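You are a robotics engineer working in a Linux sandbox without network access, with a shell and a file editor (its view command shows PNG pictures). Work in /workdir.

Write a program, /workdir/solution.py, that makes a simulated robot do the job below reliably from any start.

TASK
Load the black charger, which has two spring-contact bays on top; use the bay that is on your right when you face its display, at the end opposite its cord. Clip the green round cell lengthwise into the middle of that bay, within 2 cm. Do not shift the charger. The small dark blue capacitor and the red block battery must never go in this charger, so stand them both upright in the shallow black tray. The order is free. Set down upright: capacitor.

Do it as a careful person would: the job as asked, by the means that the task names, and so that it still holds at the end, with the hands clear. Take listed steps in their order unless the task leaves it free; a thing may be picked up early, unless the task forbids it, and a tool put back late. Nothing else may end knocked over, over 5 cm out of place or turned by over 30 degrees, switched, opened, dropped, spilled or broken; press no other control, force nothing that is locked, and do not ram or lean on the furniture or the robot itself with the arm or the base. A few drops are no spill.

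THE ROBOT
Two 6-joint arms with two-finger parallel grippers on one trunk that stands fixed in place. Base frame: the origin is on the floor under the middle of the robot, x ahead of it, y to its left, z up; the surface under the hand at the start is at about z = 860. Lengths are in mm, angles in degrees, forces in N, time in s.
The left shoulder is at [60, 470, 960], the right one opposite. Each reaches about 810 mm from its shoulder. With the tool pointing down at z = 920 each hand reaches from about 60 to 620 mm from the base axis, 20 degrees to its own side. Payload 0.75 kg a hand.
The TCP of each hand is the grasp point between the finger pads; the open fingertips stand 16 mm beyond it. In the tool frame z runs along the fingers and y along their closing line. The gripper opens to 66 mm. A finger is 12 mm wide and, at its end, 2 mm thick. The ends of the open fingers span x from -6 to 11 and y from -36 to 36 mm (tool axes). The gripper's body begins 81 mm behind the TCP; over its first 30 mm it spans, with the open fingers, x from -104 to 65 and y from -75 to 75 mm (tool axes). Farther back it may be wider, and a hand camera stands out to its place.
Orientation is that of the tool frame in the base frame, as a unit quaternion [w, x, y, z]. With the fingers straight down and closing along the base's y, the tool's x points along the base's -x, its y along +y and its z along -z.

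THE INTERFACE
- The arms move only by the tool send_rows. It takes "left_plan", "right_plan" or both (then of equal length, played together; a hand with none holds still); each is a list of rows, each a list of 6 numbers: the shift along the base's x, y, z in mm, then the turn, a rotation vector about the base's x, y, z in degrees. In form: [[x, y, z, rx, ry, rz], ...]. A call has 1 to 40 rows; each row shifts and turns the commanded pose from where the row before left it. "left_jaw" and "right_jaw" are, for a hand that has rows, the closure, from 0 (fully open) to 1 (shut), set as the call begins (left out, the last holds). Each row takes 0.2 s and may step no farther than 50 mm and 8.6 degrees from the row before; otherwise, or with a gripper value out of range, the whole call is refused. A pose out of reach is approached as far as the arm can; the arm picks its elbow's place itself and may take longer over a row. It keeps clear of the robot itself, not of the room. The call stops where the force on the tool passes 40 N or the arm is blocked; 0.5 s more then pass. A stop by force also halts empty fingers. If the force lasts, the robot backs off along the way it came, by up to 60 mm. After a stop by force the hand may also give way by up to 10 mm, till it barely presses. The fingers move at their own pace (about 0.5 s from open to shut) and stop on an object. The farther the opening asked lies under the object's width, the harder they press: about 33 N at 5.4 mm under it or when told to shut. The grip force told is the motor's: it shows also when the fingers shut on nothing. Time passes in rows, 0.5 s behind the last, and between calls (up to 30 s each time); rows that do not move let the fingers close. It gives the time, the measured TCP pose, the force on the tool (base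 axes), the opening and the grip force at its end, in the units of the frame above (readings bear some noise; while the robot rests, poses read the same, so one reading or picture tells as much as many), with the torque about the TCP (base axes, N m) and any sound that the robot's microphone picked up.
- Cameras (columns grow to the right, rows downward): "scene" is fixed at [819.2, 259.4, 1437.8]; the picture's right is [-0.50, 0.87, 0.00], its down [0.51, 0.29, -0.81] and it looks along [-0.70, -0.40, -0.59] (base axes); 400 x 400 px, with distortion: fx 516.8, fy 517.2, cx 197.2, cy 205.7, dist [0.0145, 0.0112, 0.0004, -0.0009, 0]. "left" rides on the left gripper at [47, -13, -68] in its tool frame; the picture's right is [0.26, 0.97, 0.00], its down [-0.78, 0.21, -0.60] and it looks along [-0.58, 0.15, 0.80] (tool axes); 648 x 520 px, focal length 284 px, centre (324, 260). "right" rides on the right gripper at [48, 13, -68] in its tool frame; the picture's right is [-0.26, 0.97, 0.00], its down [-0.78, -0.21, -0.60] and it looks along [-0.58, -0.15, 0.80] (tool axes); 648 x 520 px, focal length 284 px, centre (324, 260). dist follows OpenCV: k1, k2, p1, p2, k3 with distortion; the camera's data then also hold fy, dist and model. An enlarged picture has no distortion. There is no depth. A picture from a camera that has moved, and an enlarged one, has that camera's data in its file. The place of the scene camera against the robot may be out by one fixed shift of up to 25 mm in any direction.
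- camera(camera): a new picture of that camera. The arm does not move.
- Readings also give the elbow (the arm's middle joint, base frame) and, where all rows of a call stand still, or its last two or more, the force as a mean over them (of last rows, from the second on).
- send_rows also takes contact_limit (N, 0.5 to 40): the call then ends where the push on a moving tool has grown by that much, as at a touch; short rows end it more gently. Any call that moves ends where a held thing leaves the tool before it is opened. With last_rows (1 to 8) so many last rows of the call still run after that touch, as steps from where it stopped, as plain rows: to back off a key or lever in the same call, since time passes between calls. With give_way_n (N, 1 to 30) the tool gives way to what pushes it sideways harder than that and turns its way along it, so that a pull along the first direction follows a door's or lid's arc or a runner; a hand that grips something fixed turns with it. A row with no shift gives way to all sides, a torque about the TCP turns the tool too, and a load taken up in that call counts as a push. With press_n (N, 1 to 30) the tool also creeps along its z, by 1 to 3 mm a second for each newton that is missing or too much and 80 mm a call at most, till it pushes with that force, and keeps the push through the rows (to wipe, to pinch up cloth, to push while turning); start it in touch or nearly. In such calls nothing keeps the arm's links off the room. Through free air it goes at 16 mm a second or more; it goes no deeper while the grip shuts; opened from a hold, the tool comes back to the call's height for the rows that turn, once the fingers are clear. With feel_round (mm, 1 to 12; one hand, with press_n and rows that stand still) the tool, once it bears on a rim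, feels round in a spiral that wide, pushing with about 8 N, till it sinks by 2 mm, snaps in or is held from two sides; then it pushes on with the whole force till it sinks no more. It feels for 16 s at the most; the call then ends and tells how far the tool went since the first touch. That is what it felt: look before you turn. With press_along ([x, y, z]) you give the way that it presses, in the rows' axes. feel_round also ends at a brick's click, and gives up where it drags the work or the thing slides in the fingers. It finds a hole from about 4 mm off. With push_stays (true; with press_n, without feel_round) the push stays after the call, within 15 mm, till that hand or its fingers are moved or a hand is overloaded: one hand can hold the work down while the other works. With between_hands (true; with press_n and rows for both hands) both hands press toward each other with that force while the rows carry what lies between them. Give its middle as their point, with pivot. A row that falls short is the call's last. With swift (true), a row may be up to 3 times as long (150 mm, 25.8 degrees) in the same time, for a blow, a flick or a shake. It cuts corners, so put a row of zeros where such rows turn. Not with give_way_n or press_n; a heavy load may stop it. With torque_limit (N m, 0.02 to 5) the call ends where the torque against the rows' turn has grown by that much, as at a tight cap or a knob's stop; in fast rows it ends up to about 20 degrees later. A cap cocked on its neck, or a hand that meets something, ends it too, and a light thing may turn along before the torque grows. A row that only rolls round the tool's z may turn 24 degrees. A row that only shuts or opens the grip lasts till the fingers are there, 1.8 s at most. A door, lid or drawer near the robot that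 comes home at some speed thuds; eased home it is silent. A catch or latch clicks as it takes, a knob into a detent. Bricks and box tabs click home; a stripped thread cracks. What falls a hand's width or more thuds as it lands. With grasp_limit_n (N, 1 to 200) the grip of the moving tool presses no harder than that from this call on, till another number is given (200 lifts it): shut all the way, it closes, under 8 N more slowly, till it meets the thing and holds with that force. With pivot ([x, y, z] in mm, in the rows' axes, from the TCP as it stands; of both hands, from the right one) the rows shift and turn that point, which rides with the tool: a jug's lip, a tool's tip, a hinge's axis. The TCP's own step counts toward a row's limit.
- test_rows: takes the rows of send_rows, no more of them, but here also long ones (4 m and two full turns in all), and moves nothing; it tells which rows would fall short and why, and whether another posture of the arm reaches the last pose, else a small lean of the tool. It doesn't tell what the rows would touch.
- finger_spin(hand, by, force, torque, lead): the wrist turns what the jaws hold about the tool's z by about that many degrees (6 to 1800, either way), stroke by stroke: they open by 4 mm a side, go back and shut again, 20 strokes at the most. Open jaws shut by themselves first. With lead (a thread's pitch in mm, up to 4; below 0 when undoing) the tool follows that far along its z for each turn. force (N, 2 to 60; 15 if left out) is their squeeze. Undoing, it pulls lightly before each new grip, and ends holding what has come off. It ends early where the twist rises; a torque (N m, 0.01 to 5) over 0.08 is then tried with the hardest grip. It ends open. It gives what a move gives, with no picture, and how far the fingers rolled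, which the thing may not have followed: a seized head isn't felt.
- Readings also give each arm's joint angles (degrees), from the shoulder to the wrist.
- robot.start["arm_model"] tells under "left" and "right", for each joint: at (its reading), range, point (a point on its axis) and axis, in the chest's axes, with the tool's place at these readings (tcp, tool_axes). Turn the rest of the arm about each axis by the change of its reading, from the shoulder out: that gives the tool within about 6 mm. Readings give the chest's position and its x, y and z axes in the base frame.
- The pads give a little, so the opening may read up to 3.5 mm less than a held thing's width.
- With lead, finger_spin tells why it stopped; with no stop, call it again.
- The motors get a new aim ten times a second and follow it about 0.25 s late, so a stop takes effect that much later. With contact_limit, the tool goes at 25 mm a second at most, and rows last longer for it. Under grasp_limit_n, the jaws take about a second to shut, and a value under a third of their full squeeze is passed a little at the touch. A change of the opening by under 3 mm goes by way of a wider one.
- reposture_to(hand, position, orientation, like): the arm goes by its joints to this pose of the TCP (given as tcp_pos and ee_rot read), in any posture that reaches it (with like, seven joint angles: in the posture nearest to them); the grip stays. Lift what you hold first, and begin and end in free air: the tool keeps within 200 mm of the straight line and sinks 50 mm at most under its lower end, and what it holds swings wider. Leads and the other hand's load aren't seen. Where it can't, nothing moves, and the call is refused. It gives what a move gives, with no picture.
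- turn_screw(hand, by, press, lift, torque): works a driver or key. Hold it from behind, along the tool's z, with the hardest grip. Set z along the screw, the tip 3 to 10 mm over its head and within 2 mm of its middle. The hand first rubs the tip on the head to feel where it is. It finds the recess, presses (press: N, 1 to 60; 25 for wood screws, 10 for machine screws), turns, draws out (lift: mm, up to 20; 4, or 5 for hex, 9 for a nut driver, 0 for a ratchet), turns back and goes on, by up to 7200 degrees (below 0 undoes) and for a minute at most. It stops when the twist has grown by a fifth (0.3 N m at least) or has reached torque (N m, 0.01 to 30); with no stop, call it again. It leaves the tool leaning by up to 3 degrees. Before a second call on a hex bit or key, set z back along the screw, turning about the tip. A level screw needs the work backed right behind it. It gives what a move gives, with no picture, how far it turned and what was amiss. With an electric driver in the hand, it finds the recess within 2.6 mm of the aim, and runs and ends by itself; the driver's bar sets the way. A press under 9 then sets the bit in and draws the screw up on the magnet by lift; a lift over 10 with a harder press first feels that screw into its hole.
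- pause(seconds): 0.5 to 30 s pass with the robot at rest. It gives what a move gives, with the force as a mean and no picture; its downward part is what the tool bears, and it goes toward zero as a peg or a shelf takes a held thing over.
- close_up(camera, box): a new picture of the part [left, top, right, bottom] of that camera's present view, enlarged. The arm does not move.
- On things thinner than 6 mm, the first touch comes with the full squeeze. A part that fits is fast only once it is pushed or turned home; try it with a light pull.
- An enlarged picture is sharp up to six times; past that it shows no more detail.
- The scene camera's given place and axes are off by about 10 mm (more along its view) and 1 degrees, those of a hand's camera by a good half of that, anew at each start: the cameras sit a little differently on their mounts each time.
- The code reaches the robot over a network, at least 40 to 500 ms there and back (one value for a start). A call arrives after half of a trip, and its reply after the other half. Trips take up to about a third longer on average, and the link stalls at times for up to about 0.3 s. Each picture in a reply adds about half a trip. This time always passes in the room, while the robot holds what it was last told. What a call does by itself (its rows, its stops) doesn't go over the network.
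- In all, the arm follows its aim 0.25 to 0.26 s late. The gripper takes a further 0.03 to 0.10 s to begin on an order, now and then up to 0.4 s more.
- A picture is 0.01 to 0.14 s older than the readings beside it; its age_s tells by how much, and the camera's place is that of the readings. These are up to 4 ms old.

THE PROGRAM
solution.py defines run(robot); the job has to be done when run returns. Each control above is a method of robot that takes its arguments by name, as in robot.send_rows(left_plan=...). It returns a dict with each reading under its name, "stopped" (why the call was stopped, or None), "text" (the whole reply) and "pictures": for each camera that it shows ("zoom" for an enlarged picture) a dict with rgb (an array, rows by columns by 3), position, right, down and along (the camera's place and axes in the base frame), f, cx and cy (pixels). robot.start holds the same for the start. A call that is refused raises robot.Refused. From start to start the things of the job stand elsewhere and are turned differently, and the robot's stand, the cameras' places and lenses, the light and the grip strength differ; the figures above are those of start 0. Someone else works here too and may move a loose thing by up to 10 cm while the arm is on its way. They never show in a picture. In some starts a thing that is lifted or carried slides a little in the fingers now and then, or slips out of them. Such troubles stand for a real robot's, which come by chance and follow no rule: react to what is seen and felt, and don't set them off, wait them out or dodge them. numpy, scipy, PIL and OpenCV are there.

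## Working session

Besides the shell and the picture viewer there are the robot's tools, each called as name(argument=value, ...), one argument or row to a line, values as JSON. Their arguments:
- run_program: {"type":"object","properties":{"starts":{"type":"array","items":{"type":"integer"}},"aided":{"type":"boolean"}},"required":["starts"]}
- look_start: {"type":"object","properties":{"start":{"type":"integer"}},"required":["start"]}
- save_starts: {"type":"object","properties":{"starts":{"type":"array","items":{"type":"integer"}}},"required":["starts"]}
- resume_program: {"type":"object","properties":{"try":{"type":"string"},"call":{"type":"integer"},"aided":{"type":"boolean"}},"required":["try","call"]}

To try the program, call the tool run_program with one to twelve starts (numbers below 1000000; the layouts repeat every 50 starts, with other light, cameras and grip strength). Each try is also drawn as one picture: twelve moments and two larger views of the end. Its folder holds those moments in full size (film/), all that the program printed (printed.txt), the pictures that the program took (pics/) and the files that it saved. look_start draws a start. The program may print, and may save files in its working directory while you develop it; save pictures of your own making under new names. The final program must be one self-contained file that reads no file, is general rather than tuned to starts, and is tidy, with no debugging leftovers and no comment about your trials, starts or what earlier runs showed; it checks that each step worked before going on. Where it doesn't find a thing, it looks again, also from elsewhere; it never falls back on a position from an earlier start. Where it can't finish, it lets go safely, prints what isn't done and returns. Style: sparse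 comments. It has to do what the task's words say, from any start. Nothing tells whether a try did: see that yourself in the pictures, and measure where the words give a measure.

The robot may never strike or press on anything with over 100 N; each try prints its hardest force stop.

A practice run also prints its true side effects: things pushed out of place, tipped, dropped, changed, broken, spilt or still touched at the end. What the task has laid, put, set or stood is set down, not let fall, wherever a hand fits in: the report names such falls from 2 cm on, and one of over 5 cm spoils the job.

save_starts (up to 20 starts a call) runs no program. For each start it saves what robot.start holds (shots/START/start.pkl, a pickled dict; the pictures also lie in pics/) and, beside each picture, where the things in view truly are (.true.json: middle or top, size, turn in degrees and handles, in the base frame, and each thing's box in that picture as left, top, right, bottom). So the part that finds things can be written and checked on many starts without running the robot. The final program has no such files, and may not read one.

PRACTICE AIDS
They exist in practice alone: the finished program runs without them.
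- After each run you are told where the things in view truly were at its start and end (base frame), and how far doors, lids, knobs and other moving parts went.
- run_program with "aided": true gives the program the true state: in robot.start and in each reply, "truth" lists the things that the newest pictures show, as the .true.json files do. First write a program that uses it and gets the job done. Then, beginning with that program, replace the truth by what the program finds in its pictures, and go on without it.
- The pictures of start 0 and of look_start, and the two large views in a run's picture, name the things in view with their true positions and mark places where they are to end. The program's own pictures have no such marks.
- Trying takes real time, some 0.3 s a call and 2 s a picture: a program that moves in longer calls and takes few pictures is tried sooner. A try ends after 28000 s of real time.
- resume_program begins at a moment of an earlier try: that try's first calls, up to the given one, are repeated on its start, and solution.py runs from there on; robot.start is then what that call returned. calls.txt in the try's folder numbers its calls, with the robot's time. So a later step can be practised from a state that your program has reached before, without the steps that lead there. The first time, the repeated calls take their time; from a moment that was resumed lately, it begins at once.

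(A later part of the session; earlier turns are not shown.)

View /workdir/dev/m1.png

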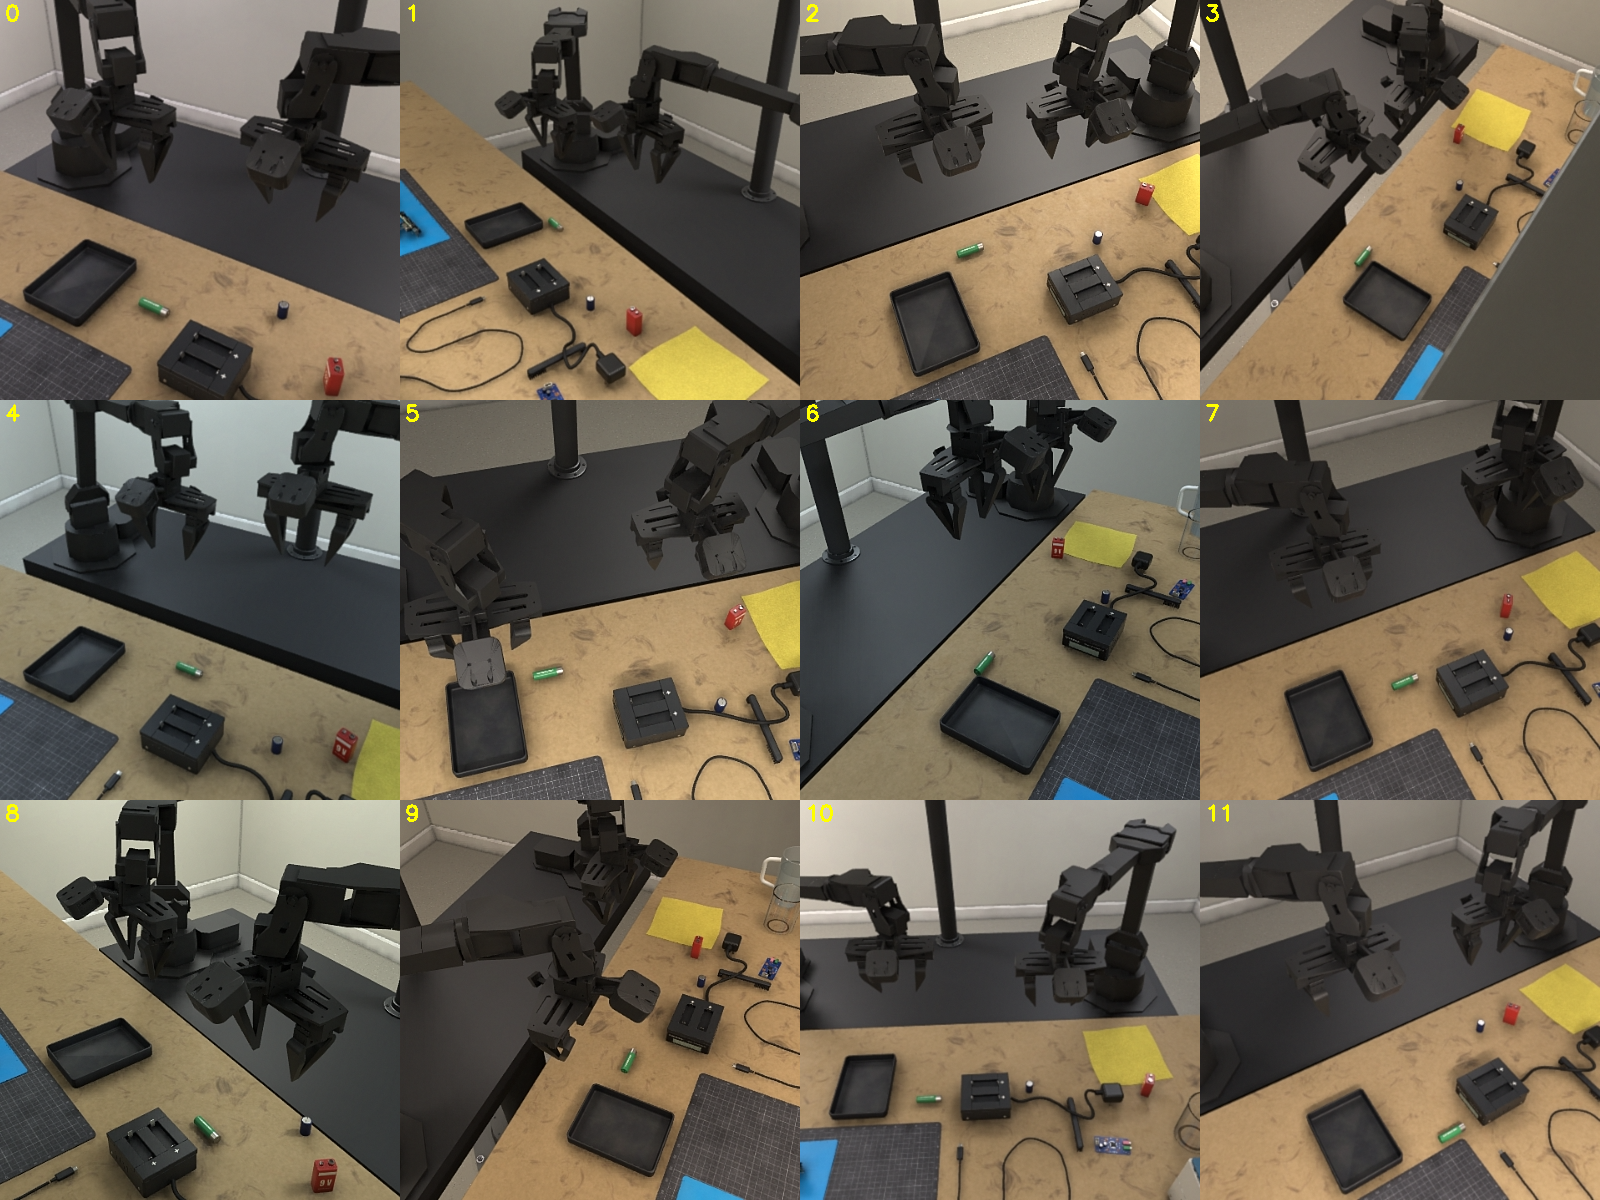

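View /workdir/dev/m2.png

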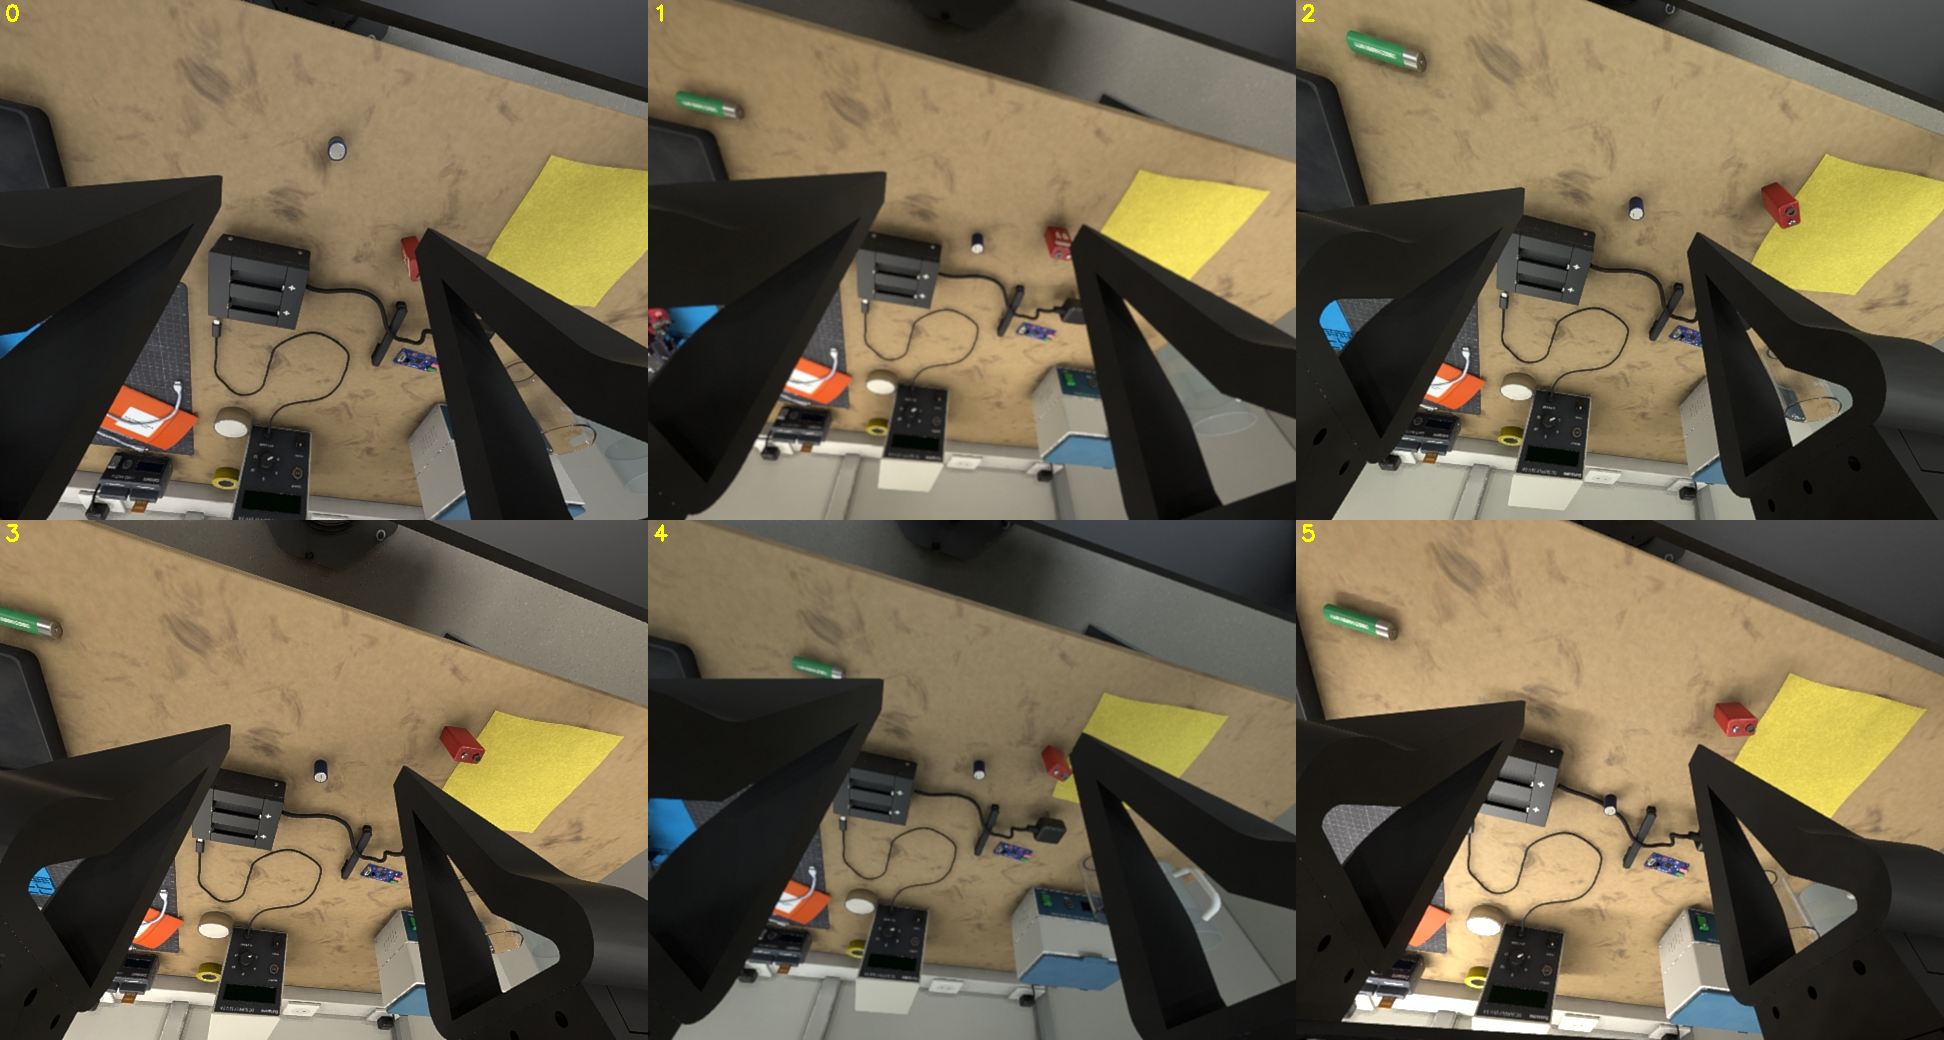

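View /workdir/dev/m3.png

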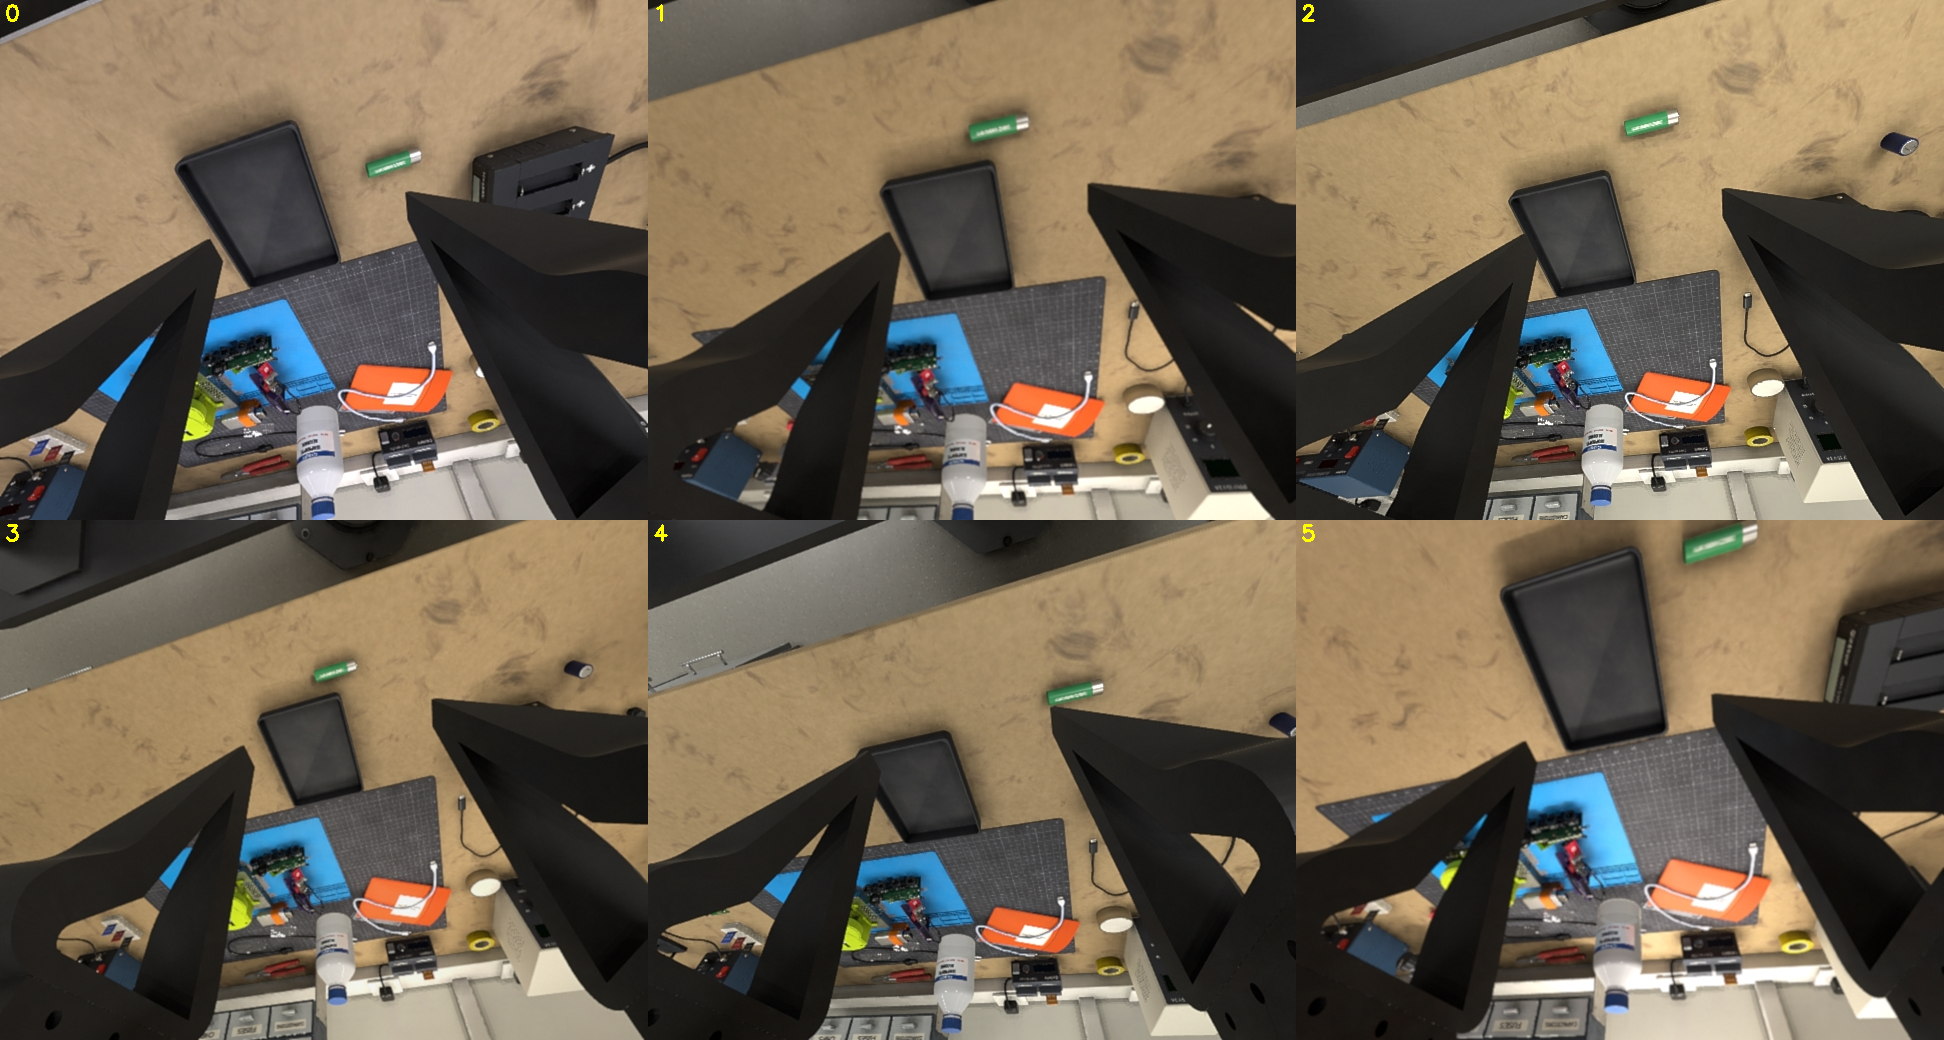

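```bash
cd /workdir; cat > solution.py <<'E'
import numpy as np, pickle, time
from scipy.spatial.transform import Rotation as Rot
from PIL import Image
LOG=[]
def R_of(q): return Rot.from_quat([q[1],q[2],q[3],q[0]])
DOWN=Rot.from_quat([0,1,0,0])
def run(robot):
    st={'last':robot.start}
    def call(name,**k):
        r=getattr(robot,name)(**k)
        LOG.append((name,k,dict(r)))
        if 'left_tcp_pos' in r: st['last']=r
        return r
    cmd={h:(np.array(robot.start[h+'_tcp_pos']),R_of(robot.start[h+'_ee_rot'])) for h in('left','right')}
    def go(h,p,R,jaw=None,**k):
        p0,R0=cmd[h]
        d=np.array(p)-p0; rv=(R*R0.inv()).as_rotvec(degrees=True)
        n=int(max(1,np.ceil(np.linalg.norm(d)/25),np.ceil(np.linalg.norm(rv)/7)))
        rows=[list(d/n)+list(rv/n)]*n
        kw={h+'_plan':rows}
        if jaw is not None: kw[h+'_jaw']=jaw
        r=call('send_rows',**kw,**k)
        cmd[h]=(np.array(p,float),R)
        print(h,'cmd',p,'read',r[h+'_tcp_pos'],'rot err',(R_of(r[h+'_ee_rot'])*R.inv()).as_rotvec(degrees=True).round(1),r[h+'_force'],r['stopped'],list(r.get('pictures',{})),r['time_s'],r[h+'_grip_width'])
        return r
    print(robot.start.keys())
    r=go('left',[380,50,1000],DOWN)
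    print(r['text']); print(r.keys())
    r=call('send_rows',left_plan=[[0]*6]); print(r['left_tcp_pos'])
    r=call('send_rows',left_plan=[[0]*6]); print(r['left_tcp_pos'])
    r=go('left',[410,50,960],DOWN)
    r=call('camera',camera='left'); print(r['text'],r.keys())
    r=call('close_up',camera='left',box=[200,100,440,300]); print(r['text']); print({k:v for k,v in r['pictures']['zoom'].items() if k!='rgb'},r['pictures']['zoom']['rgb'].shape)
    Z=lambda a:Rot.from_euler('z',a,degrees=True)
    r=go('left',[410,50,960],Z(-45)*DOWN)
    r=go('left',[410,50,960],Z(-90)*DOWN)
    r=go('left',[435,60,950],Rot.from_euler('x',-10,degrees=True)*Z(-90)*DOWN)
    r=call('close_up',camera='left',box=[200,100,440,300])
    r=go('left',[435,60,950],Rot.from_euler('x',-10,degrees=True)*Z(-90)*DOWN,jaw=0.7)
    r=go('left',[435,60,950],Rot.from_euler('x',-10,degrees=True)*Z(-90)*DOWN,jaw=1)
    r=go('left',[300,200,1000],DOWN,jaw=0)
    r=go('right',[360,-72,960],Z(90)*DOWN)
    r=go('right',[360,-72,920],Z(90)*DOWN)
    r=call('close_up',camera='right',box=[200,100,440,300])
    r=go('right',[360,-30,970],Z(90)*DOWN)
    r=go('right',[420,0,960],Rot.from_euler('x',20,degrees=True)*Z(90)*DOWN)
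    r=call('close_up',camera='right',box=[200,150,440,350])
    r=call('close_up',camera='scene',box=[150,310,260,400])
    pickle.dump(LOG,open('log.pkl','wb'))
E
```

```text
(no output)
```

run_program(
  starts=[0],
  aided=true,
)

```text
start 0: the program ran to its end; ended at 24 s after 20 calls; force stops 0; side effects: none; picture: runs/003_start0/film.png
truly, at the start (base frame, mm): rechargeable cell middle [368.0, -72.0, 867.0], turned 0.0 degrees; right charger bay top [448.0, 50.0, 896.0], turned 0.0 degrees; capacitor middle [279.0, 98.0, 875.0], turned 64.0 degrees; antistatic tray top [380.0, -200.0, 863.0], turned 0.0 degrees; block battery middle [362.0, 200.0, 884.0], turned 26.0 degrees; antistatic tray middle [380.0, -200.0, 871.0], turned 0.0 degrees; left contact spring middle [413.0, 25.0, 903.0], slid to -0.0 (shut 0.0, open 3.0); cell charger middle [430.0, 50.0, 883.0], turned 0.0 degrees; right contact spring middle [448.0, 25.0, 903.0], slid to -0.0 (shut 0.0, open 3.0); cell charger cord middle [451.0, 202.0, 878.0]; antistatic brush middle [490.0, 220.0, 868.0], turned 0.0 degrees; cell charger plug middle [440.0, 300.0, 881.0], turned 0.0 degrees; supply lead plug middle [538.0, 0.0, 863.0], turned -90.0 degrees; cleaning cloth middle [318.0, 368.0, 861.0]; four-port controller board middle [576.0, -324.0, 882.0], turned -90.0 degrees; blue audio board middle [535.0, 282.0, 865.0], turned -98.0 degrees
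truly, at the end (base frame, mm): rechargeable cell middle [368.0, -72.0, 867.0], turned 0.0 degrees; right charger bay top [448.0, 50.0, 896.0], turned 0.0 degrees; capacitor middle [279.0, 98.0, 875.0], turned 64.0 degrees; antistatic tray top [380.0, -200.0, 863.0], turned 0.0 degrees; block battery middle [362.0, 200.0, 884.0], turned 26.0 degrees; left contact spring middle [413.0, 25.0, 903.0], slid to -0.0 (shut 0.0, open 3.0); right contact spring middle [448.0, 25.0, 903.0], slid to -0.0 (shut 0.0, open 3.0); cell charger middle [430.0, 50.0, 883.0], turned 0.0 degrees; supply lead plug middle [538.0, 0.0, 863.0], turned -90.0 degrees; cell charger cord middle [451.0, 202.0, 878.0]; cell charger plug middle [440.0, 300.0, 881.0], turned 0.0 degrees; cleaning cloth middle [318.0, 368.0, 861.0]; antistatic brush middle [490.0, 220.0, 868.0], turned 0.0 degrees; antistatic tray middle [380.0, -200.0, 871.0], turned 0.0 degrees; supply lead middle [616.0, 99.0, 863.0]; blue audio board middle [535.0, 282.0, 865.0], turned -98.0 degrees
truly, parts that move: left contact spring slides from 0 (shut) to 3 (open) mm: -0 at the start, -0 to -0 on the way, -0 at the end; right contact spring slides from 0 (shut) to 3 (open) mm: -0 at the start, -0 to -0 on the way, -0 at the end
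2]
right_tcp_pos: [318.2, -156.2, 1060.2]
right_ee_rot: [-0.004, -0.001, 1.0, -0.004]
right_force: [-2.7, -2.8, -2.8]
right_torque: [0.12, -0.2, 0.0]
right_grip_width: 66.1
right_grip_force: 0.1
right_joint angles: [50.5, 9.6, 0.0, 77.7, 0.1, 93.3, 50.4]
right_elbow: [127.5, -383.8, 1244.0]
left joints allow a turn about the tool's z of: [220.0, -120.0]
chest position: [-0.0, 0.1, 959.9]
chest axes: [[1.0, 0.0, 0.0], [0.0, 1.0, 0.0], [0.0, 0.0, 1.0]]
dict_keys(['stopped', 'text', 'time_s', 'left_tcp_pos', 'left_ee_rot', 'left_force', 'left_torque', 'left_grip_width', 'left_grip_force', 'left_joint angles', 'left_elbow', 'right_tcp_pos', 'right_ee_rot', 'right_force', 'right_torque', 'right_grip_width', 'right_grip_force', 'right_joint angles', 'right_elbow', "left joints allow a turn about the tool's z of", 'chest position', 'chest axes', 'truth', 'pictures'])
[378.2, 51.0, 1001.7]
[378.3, 51.0, 1001.8]
left cmd [410, 50, 960] read [406.0, 52.7, 962.0] rot err [0.2 0.2 0. ] [-18.8, 23.4, -5.4] None [] 4.7 66.0
taken dict_keys(['stopped', 'text', 'taken', 'truth', 'pictures'])
2.60 times; it has an f, cx and cy of its own
{'position': array([ 358.9,   40.1, 1030.4]), 'right': array([-0.256 ,  0.9666,  0.004 ]), 'down': array([0.7774, 0.2034, 0.5951]), 'along': array([ 0.5745,  0.1555, -0.8036]), 'f': 739.8, 'cx': 334.4, 'cy': 416.0, 'age_s': 0.044} (520, 648, 3)
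left cmd [410, 50, 960] read [407.3, 51.4, 961.6] rot err [-0.5  0.5  0.1] [-19.8, 22.0, -7.9] None [] 7.3 66.0
left cmd [410, 50, 960] read [408.3, 51.0, 961.6] rot err [0.2 1.7 0.2] [-21.0, 26.1, -7.9] None [] 9.3 66.0
left cmd [435, 60, 950] read [433.2, 62.0, 930.4] rot err [2.  3.  0.1] [22.2, -21.7, 1.7] None [] 10.4 66.0
left cmd [435, 60, 950] read [433.3, 62.2, 930.1] rot err [1.8 3.2 0. ] [18.0, -18.4, 0.0] None [] 11.9 20.3
left cmd [435, 60, 950] read [433.1, 62.2, 930.3] rot err [1.6 3.2 0. ] [20.6, -20.7, 2.2] None [] 12.9 0.0
left cmd [300, 200, 1000] read [301.8, 198.9, 994.2] rot err [ 0.2  0.6 -0.2] [12.0, -11.9, 0.6] None [] 16.2 66.2
right cmd [360, -72, 960] read [358.1, -76.2, 960.7] rot err [-0.2  1.8 -0.6] [-10.8, -15.6, -3.2] None [] 19.5 66.1
right cmd [360, -72, 920] read [360.2, -73.5, 924.0] rot err [ 0.4  1.4 -0.3] [2.1, 2.2, 5.4] None [] 20.5 66.1
right cmd [360, -30, 970] read [360.8, -32.6, 969.4] rot err [ 0.   1.6 -0.2] [-14.1, -20.9, -6.3] None [] 22.0 66.1
right cmd [420, 0, 960] read [417.8, 0.4, 963.9] rot err [-0.2  1.2  0.3] [3.1, 3.8, 6.3] None [] 23.3 66.1
```

```bash
cd /workdir; ls -R runs/003_start0; head -40 runs/003_start0/printed.txt; cat runs/003_start0/calls.txt; python3 -c "
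import pickle
L=pickle.load(open('runs/003_start0/log.pkl','rb'))
for n,k,r in L:
    if n=='send_rows': print([l for l in r['text'].split('\n') if not l.startswith(('right_','chest','left_t','left_e','left_f','left_g'))], )
"
```

```text
runs/003_start0:
calls.txt
film
film.png
log.pkl
pics
printed.txt
solution.py

runs/003_start0/film:
00_0s.png
01_0s.png
02_5s.png
03_5s.png
04_10s.png
05_10s.png
06_16s.png
07_16s.png
08_22s.png
09_22s.png
10_24s.png
11_24s.png

runs/003_start0/pics:
000_left.json
000_left.png
000_right.json
000_right.png
000_scene.json
000_scene.png
005_left.json
005_left.png
006_zoom.json
006_zoom.png
012_zoom.json
012_zoom.png
019_zoom.json
019_zoom.png
023_zoom.json
023_zoom.png
024_zoom.json
024_zoom.png
dict_keys(['stopped', 'text', 'time_s', 'left_tcp_pos', 'left_ee_rot', 'left_force', 'left_torque', 'left_grip_width', 'left_grip_force', 'left_joint angles', 'left_elbow', 'right_tcp_pos', 'right_ee_rot', 'right_force', 'right_torque', 'right_grip_width', 'right_grip_force', 'right_joint angles', 'right_elbow', 'chest position', 'chest axes', 'truth', 'pictures', 'arm_model'])
left cmd [380, 50, 1000] read [377.8, 51.5, 1001.3] rot err [-0.1 -0.1 -0.1] [-18.2, 23.4, -9.4] None [] 1.8 66.0
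time_s: 1.8
left_tcp_pos: [377.8, 51.5, 1001.3]
left_ee_rot: [0.001, 0.001, 1.0, -0.001]
left_force: [-18.2, 23.4, -9.4]
left_torque: [-0.23, -0.31, 0.03]
left_grip_width: 66.0
left_grip_force: 0.1
left_joint angles: [52.7, 36.8, 0.0, 46.2, 0.1, 96.9, 52.6]
left_elbow: [198.9, 286.3, 1163.2]
right_tcp_pos: [318.2, -156.2, 1060.2]
right_ee_rot: [-0.004, -0.001, 1.0, -0.004]
right_force: [-2.7, -2.8, -2.8]
right_torque: [0.12, -0.2, 0.0]
right_grip_width: 66.1
right_grip_force: 0.1
right_joint angles: [50.5, 9.6, 0.0, 77.7, 0.1, 93.3, 50.4]
right_elbow: [127.5, -383.8, 1244.0]
left joints allow a turn about the tool's z of: [220.0, -120.0]
chest position: [-0.0, 0.1, 959.9]
chest axes: [[1.0, 0.0, 0.0], [0.0, 1.0, 0.0], [0.0, 0.0, 1.0]]
dict_keys(['stopped', 'text', 'time_s', 'left_tcp_pos', 'left_ee_rot', 'left_force', 'left_torque', 'left_grip_width', 'left_grip_force', 'left_joint angles', 'left_elbow', 'right_tcp_pos', 'right_ee_rot', 'right_force', 'right_torque', 'right_grip_width', 'right_grip_force', 'right_joint angles', 'right_elbow', "left joints allow a turn about the tool's z of", 'chest position', 'chest axes', 'truth', 'pictures'])
[378.2, 51.0, 1001.7]
[378.3, 51.0, 1001.8]
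left cmd [410, 50, 960] read [406.0, 52.7, 962.0] rot err [0.2 0.2 0. ] [-18.8, 23.4, -5.4] None [] 4.7 66.0
taken dict_keys(['stopped', 'text', 'taken', 'truth', 'pictures'])
2.60 times; it has an f, cx and cy of its own
{'position': array([ 358.9,   40.1, 1030.4]), 'right': array([-0.256 ,  0.9666,  0.004 ]), 'down': array([0.7774, 0.2034, 0.5951]), 'along': array([ 0.5745,  0.1555, -0.8036]), 'f': 739.8, 'cx': 334.4, 'cy': 416.0, 'age_s': 0.044} (520, 648, 3)
left cmd [410, 50, 960] read [407.3, 51.4, 961.6] rot err [-0.5  0.5  0.1] [-19.8, 22.0, -7.9] None [] 7.3 66.0
left cmd [410, 50, 960] read [408.3, 51.0, 961.6] rot err [0.2 1.7 0.2] [-21.0, 26.1, -7.9] None [] 9.3 66.0
left cmd [435, 60, 950] read [433.2, 62.0, 930.4] rot err [2.  3.  0.1] [22.2, -21.7, 1.7] None [] 10.4 66.0
left cmd [435, 60, 950] read [433.3, 62.2, 930.1] rot err [1.8 3.2 0. ] [18.0, -18.4, 0.0] None [] 11.9 20.3
left cmd [435, 60, 950] read [433.1, 62.2, 930.3] rot err [1.6 3.2 0. ] [20.6, -20.7, 2.2] None [] 12.9 0.0
left cmd [300, 200, 1000] read [301.8, 198.9, 994.2] rot err [ 0.2  0.6 -0.2] [12.0, -11.9, 0.6] None [] 16.2 66.2
right cmd [360, -72, 960] read [358.1, -76.2, 960.7] rot err [-0.2  1.8 -0.6] [-10.8, -15.6, -3.2] None [] 19.5 66.1
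right cmd [360, -72, 920] read [360.2, -73.5, 924.0] rot err [ 0.4  1.4 -0.3] [2.1, 2.2, 5.4] None [] 20.5 66.1
right cmd [360, -30, 970] read [360.8, -32.6, 969.4] rot err [ 0.   1.6 -0.2] [-14.1, -20.9, -6.3] None [] 22.0 66.1
right cmd [420, 0, 960] read [417.8, 0.4, 963.9] rot err [-0.2  1.2  0.3] [3.1, 3.8, 6.3] None [] 23.3 66.1
1 1.8 s send_rows
2 2.8 s send_rows
3 3.7 s send_rows
4 4.7 s send_rows
5 4.9 s camera
6 5.1 s close_up
7 7.3 s send_rows
8 9.3 s send_rows
9 10.4 s send_rows
10 10.5 s close_up
11 11.9 s send_rows
12 12.9 s send_rows
13 16.2 s send_rows
14 19.5 s send_rows
15 20.5 s send_rows
16 20.7 s close_up
17 22.0 s send_rows
18 23.3 s send_rows
19 23.5 s close_up
20 23.7 s close_up
['time_s: 1.8', 'left_joint angles: [52.7, 36.8, 0.0, 46.2, 0.1, 96.9, 52.6]', "left joints allow a turn about the tool's z of: [220.0, -120.0]"]
['time_s: 2.8', 'left_mean force: [-18.04, 22.82, -9.84]', 'left_joint angles: [52.7, 36.9, 0.0, 45.9, 0.1, 97.0, 52.6]', "left joints allow a turn about the tool's z of: [220.0, -120.0]"]
['time_s: 3.7', 'left_mean force: [-16.63, 21.24, -8.93]', 'left_joint angles: [52.7, 37.0, 0.0, 45.8, 0.1, 97.0, 52.6]', "left joints allow a turn about the tool's z of: [220.0, -120.0]"]
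['time_s: 4.7', 'left_joint angles: [50.3, 41.6, 0.0, 45.1, 0.1, 93.6, 50.3]', "left joints allow a turn about the tool's z of: [220.0, -120.0]"]
['time_s: 7.3', 'left_joint angles: [50.1, 41.8, 0.0, 44.9, 0.7, 93.3, 5.2]', "left joints allow a turn about the tool's z of: [180.0, -170.0]"]
['time_s: 9.3', 'left_joint angles: [49.9, 43.7, 0.0, 41.4, 1.1, 96.2, -39.8]', "left joints allow a turn about the tool's z of: [130.0, -210.0]"]
['time_s: 10.4', 'left_joint angles: [44.8, 40.7, 0.0, 53.2, 7.8, 82.6, -45.8]', "left joints allow a turn about the tool's z of: [120.0, -220.0]"]
['time_s: 11.9', 'left_mean force: [19.28, -19.81, 1.03]', 'left_joint angles: [44.6, 40.7, 0.0, 53.4, 8.1, 82.4, -45.9]', "left joints allow a turn about the tool's z of: [120.0, -220.0]"]
['time_s: 12.9', 'left_mean force: [20.1, -20.26, 1.55]', 'left_joint angles: [44.6, 40.6, 0.0, 53.5, 8.2, 82.4, -45.9]', "left joints allow a turn about the tool's z of: [120.0, -220.0]"]
['time_s: 16.2', 'left_joint angles: [48.1, 2.4, 0.0, 99.7, 0.4, 78.5, 47.7]', "left joints allow a turn about the tool's z of: [220.0, -120.0]"]
['time_s: 19.5', 'left_joint angles: [48.1, 2.1, 0.0, 100.1, 0.3, 78.5, 47.8]', "right joints allow a turn about the tool's z of: [210.0, -130.0]"]
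['time_s: 20.5', 'left_joint angles: [48.1, 2.0, 0.0, 100.1, 0.3, 78.5, 47.8]', "right joints allow a turn about the tool's z of: [210.0, -130.0]"]
['time_s: 22.0', 'left_joint angles: [48.1, 2.0, 0.0, 100.2, 0.3, 78.5, 47.8]', "right joints allow a turn about the tool's z of: [210.0, -140.0]"]
['time_s: 23.3', 'left_joint angles: [48.1, 2.0, 0.0, 100.2, 0.3, 78.5, 47.8]', "right joints allow a turn about the tool's z of: [220.0, -130.0]"]
```

View /workdir/runs/003_start0/film.png

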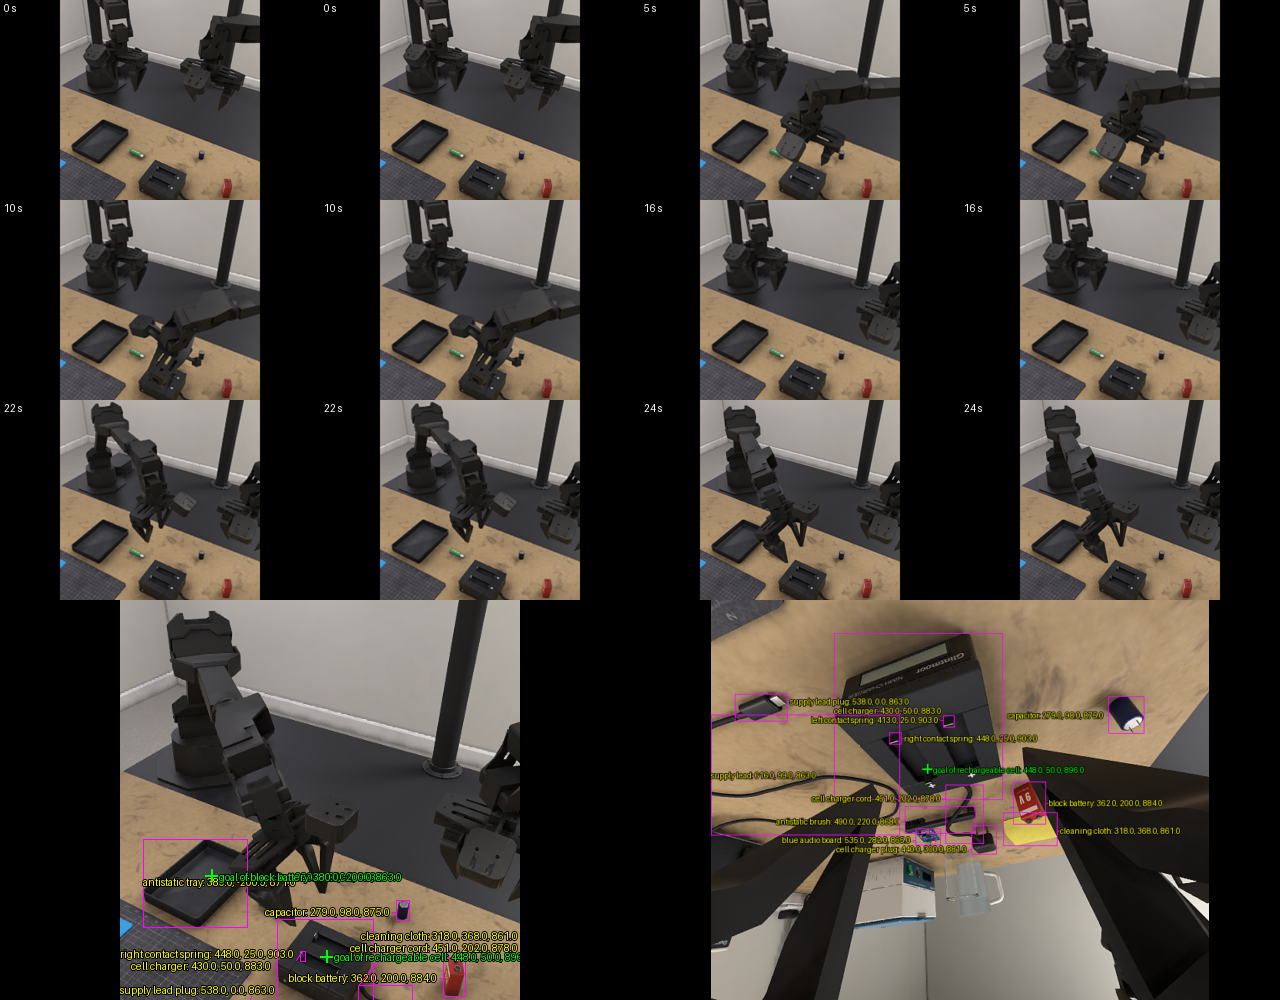

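```bash
cd /workdir; cat > dev/tile.py <<'E'
import sys,cv2,numpy as np,os
out=sys.argv[1]; nc=int(sys.argv[2]); sc=float(sys.argv[3]); g=float(sys.argv[4]); ims=[]
for p in sys.argv[5:]:
    im=cv2.imread(p); im=(255*(im/255.)**g).astype(np.uint8)
    c=np.zeros((520,648,3),np.uint8); s=min(520/im.shape[0],648/im.shape[1]); im=cv2.resize(im,None,fx=s,fy=s)[:520,:648]; c[:im.shape[0],:im.shape[1]]=im
    c=cv2.resize(c,None,fx=sc,fy=sc,interpolation=cv2.INTER_AREA)
    cv2.putText(c,os.path.basename(p)[:-4],(5,16),0,0.5,(0,255,255),1); ims.append(c)
while len(ims)%nc: ims.append(ims[0]*0)
cv2.imwrite(out,np.vstack([np.hstack(ims[i:i+nc]) for i in range(0,len(ims),nc)]))
E
P=runs/003_start0/pics; python3 dev/tile.py dev/t.png 3 1 0.6 $P/005_left.png $P/006_zoom.png $P/012_zoom.png $P/019_zoom.png $P/023_zoom.png $P/024_zoom.png
```

```text
(no output)
```

View /workdir/dev/t.png

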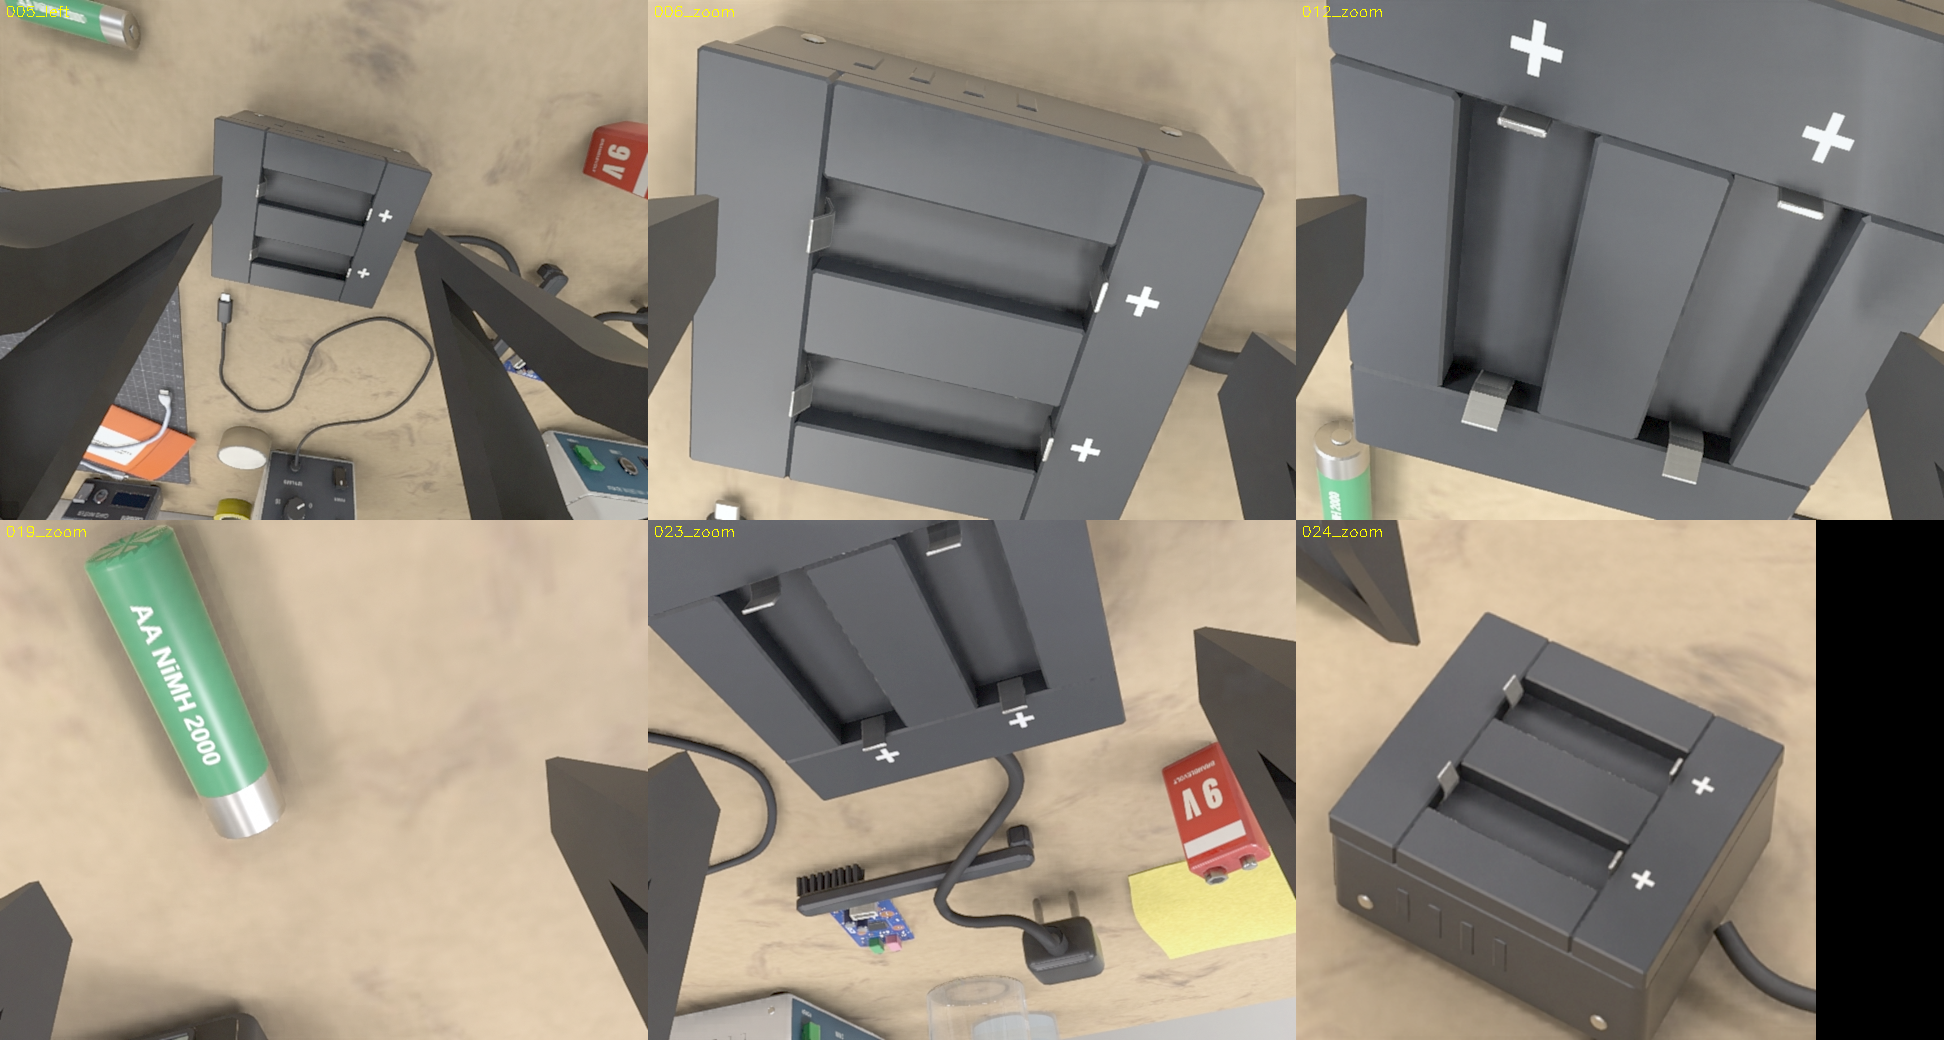

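```bash
cd /workdir; cat > dev/kin.py <<'E'
import numpy as np
from scipy.spatial.transform import Rotation as Rot
def R_of(q): return Rot.from_quat([q[1],q[2],q[3],q[0]]).as_matrix()
def expm(v):
    a=np.linalg.norm(v)
    if a<1e-12: return np.eye(3)
    x,y,z=np.asarray(v)/a; K=np.array([[0,-z,y],[z,0,-x],[-y,x,0]])
    return np.eye(3)+np.sin(a)*K+(1-np.cos(a))*K@K
def logm(R): return Rot.from_matrix(R).as_rotvec()
class Kin:
    def __init__(s,start,h):
        m=start['arm_model'][h]; k=[0,1,3,4,5,6]
        c=np.array(start['chest position']); A=np.array(start['chest axes']).T
        s.at=np.array(m['at'])[k]; s.pt=np.array(m['point'])[k]@A.T+c; s.ax=np.array(m['axis'])[k]@A.T
        s.ax/=np.linalg.norm(s.ax,axis=1)[:,None]
        s.p=A@np.array(m['tcp'])+c; s.R=Rot.from_matrix(A@np.array(m['tool_axes']).T).as_matrix(); s.rng=np.array(m['range'])[k]
    def fk(s,q,jac=False):
        R=np.eye(3); t=np.zeros(3); ax=[]; pt=[]
        for i in range(6):
            ax.append(R@s.ax[i]); pt.append(R@s.pt[i]+t)
            E=expm(s.ax[i]*np.radians(q[i]-s.at[i]))
            t=t+R@(s.pt[i]-E@s.pt[i]); R=R@E
        p=R@s.p+t; R=R@s.R
        if not jac: return p,R
        ax=np.array(ax); J=np.vstack([np.cross(ax,p-np.array(pt)).T,ax.T])*np.pi/180
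        return p,R,J
    def ik(s,p,R,q):
        q=np.array(q,float)
        for i in range(40):
            p1,R1,J=s.fk(q,True); e=np.r_[p-p1,200*logm(R@R1.T)]; J[3:]*=200
            if np.abs(e).max()<1e-3: break
            d=np.linalg.solve(J.T@J+1e-3*np.eye(6),J.T@e); q+=d*min(1,15/np.abs(d).max())
        return q
E
cat > dev/a1.py <<'E'
import pickle,sys; sys.path.insert(0,'dev')
from kin import *
np.set_printoptions(precision=2,suppress=True,linewidth=170)
S=pickle.load(open('shots/0/start.pkl','rb')); L=pickle.load(open('runs/003_start0/log.pkl','rb'))
K={h:Kin(S,h) for h in('left','right')}
cmd={h:[np.array(S[h+'_tcp_pos']),R_of(S[h+'_ee_rot'])] for h in K}
for n,k,r in L:
    if n!='send_rows': continue
    for h in K:
        if h+'_plan' in k:
            for row in k[h+'_plan']:
                cmd[h]=[cmd[h][0]+row[:3],expm(np.radians(row[3:]))@cmd[h][1]]
            q=np.array(r[h+'_joint angles'])[[0,1,3,4,5,6]]
            p,R=K[h].fk(q)
            qc=K[h].ik(*cmd[h],q)
            print(h,'fk err',p-r[h+'_tcp_pos'],np.degrees(logm(R@R_of(r[h+'_ee_rot']).T)),'q',q,'q-qc',q-qc)
print(L[0][2]['truth'] if not isinstance(L[0][2]['truth'],list) else L[0][2]['truth'][:2])
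E
python3 dev/a1.py
```

```text
left fk err [ 0.43  0.34 -0.02] [-0.03  0.09  0.05] q [52.7 36.8 46.2  0.1 96.9 52.6] q-qc [ 0.01 -0.93  1.4   0.07 -0.6  -0.05]
left fk err [0.38 0.38 0.22] [0.01 0.03 0.05] q [52.7 36.9 45.9  0.1 97.  52.6] q-qc [ 0.01 -0.83  1.1   0.07 -0.5  -0.05]
left fk err [ 0.5   0.1  -0.28] [0.01 0.03 0.05] q [52.7 37.  45.8  0.1 97.  52.6] q-qc [ 0.01 -0.73  1.    0.07 -0.5  -0.05]
left fk err [0.11 0.01 0.24] [-0.06 -0.01  0.04] q [50.3 41.6 45.1  0.1 93.6 50.3] q-qc [ 0.11 -1.2   1.75  0.07 -0.29  0.15]
left fk err [-0.29 -0.14 -0.2 ] [0.06 0.03 0.03] q [50.1 41.8 44.9  0.7 93.3  5.2] q-qc [-0.1  -1.02  1.6   0.7  -0.62  0.05]
left fk err [-0.38 -0.04  0.03] [ 0.   -0.03  0.08] q [ 49.9  43.7  41.4   1.1  96.2 -39.8] q-qc [-0.31  0.88 -1.91  1.13  2.29  0.04]
left fk err [-0.2  -0.25  0.17] [-0.01 -0.06 -0.1 ] q [ 44.8  40.7  53.2   7.8  82.6 -45.8] q-qc [-0.24  2.87 -1.56  0.69  2.2  -0.04]
left fk err [ 0.37  0.17 -0.43] [-0.06 -0.02  0.05] q [ 44.6  40.7  53.4   8.1  82.4 -45.9] q-qc [-0.44  2.87 -1.36  0.99  2.   -0.14]
left fk err [ 0.1   0.16 -0.16] [0.03 0.05 0.05] q [ 44.6  40.6  53.5   8.2  82.4 -45.9] q-qc [-0.44  2.77 -1.26  1.09  2.   -0.14]
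left fk err [-0.15 -0.14  0.35] [-0.05  0.08 -0.04] q [48.1  2.4 99.7  0.4 78.5 47.7] q-qc [-0.26  0.94 -0.1   0.37 -0.27 -0.61]
right fk err [ 0.24 -0.03  0.12] [-0.04  0.04 -0.01] q [ 52.3  29.6  66.3   1.3  85.4 -37.2] q-qc [-0.68 -0.01 -0.11  1.33  1.39 -0.14]
right fk err [ 0.29 -0.06  0.28] [ 0.02 -0.06 -0.08] q [ 52.3  31.   71.    1.3  78.5 -37.6] q-qc [-0.68 -0.06 -0.72  1.33  1.25 -0.55]
right fk err [-0.52  0.33 -0.14] [0.03 0.1  0.09] q [ 55.   38.8  48.8   1.4  93.4 -34.9] q-qc [-0.7   0.48 -0.7   1.43  1.18 -0.56]
right fk err [-0.34  0.36  0.01] [ 0.01 -0.07  0.03] q [ 48.1  40.9  48.3  14.3  77.  -43.6] q-qc [-0.02  0.63 -1.92  0.65  2.2   0.21]
[{'name': 'rechargeable cell', 'centre': [368.0, -72.0, 867.0], 'size': [14.0, 50.0, 14.0], 'yaw': 0.0, 'tilt': 0, 'foot_top_z': [860.0, 874.0]}, {'name': 'right charger bay', 'top': [448.0, 50.0, 896.0], 'size': [17.0, 53.0], 'yaw': 0.0}]
```

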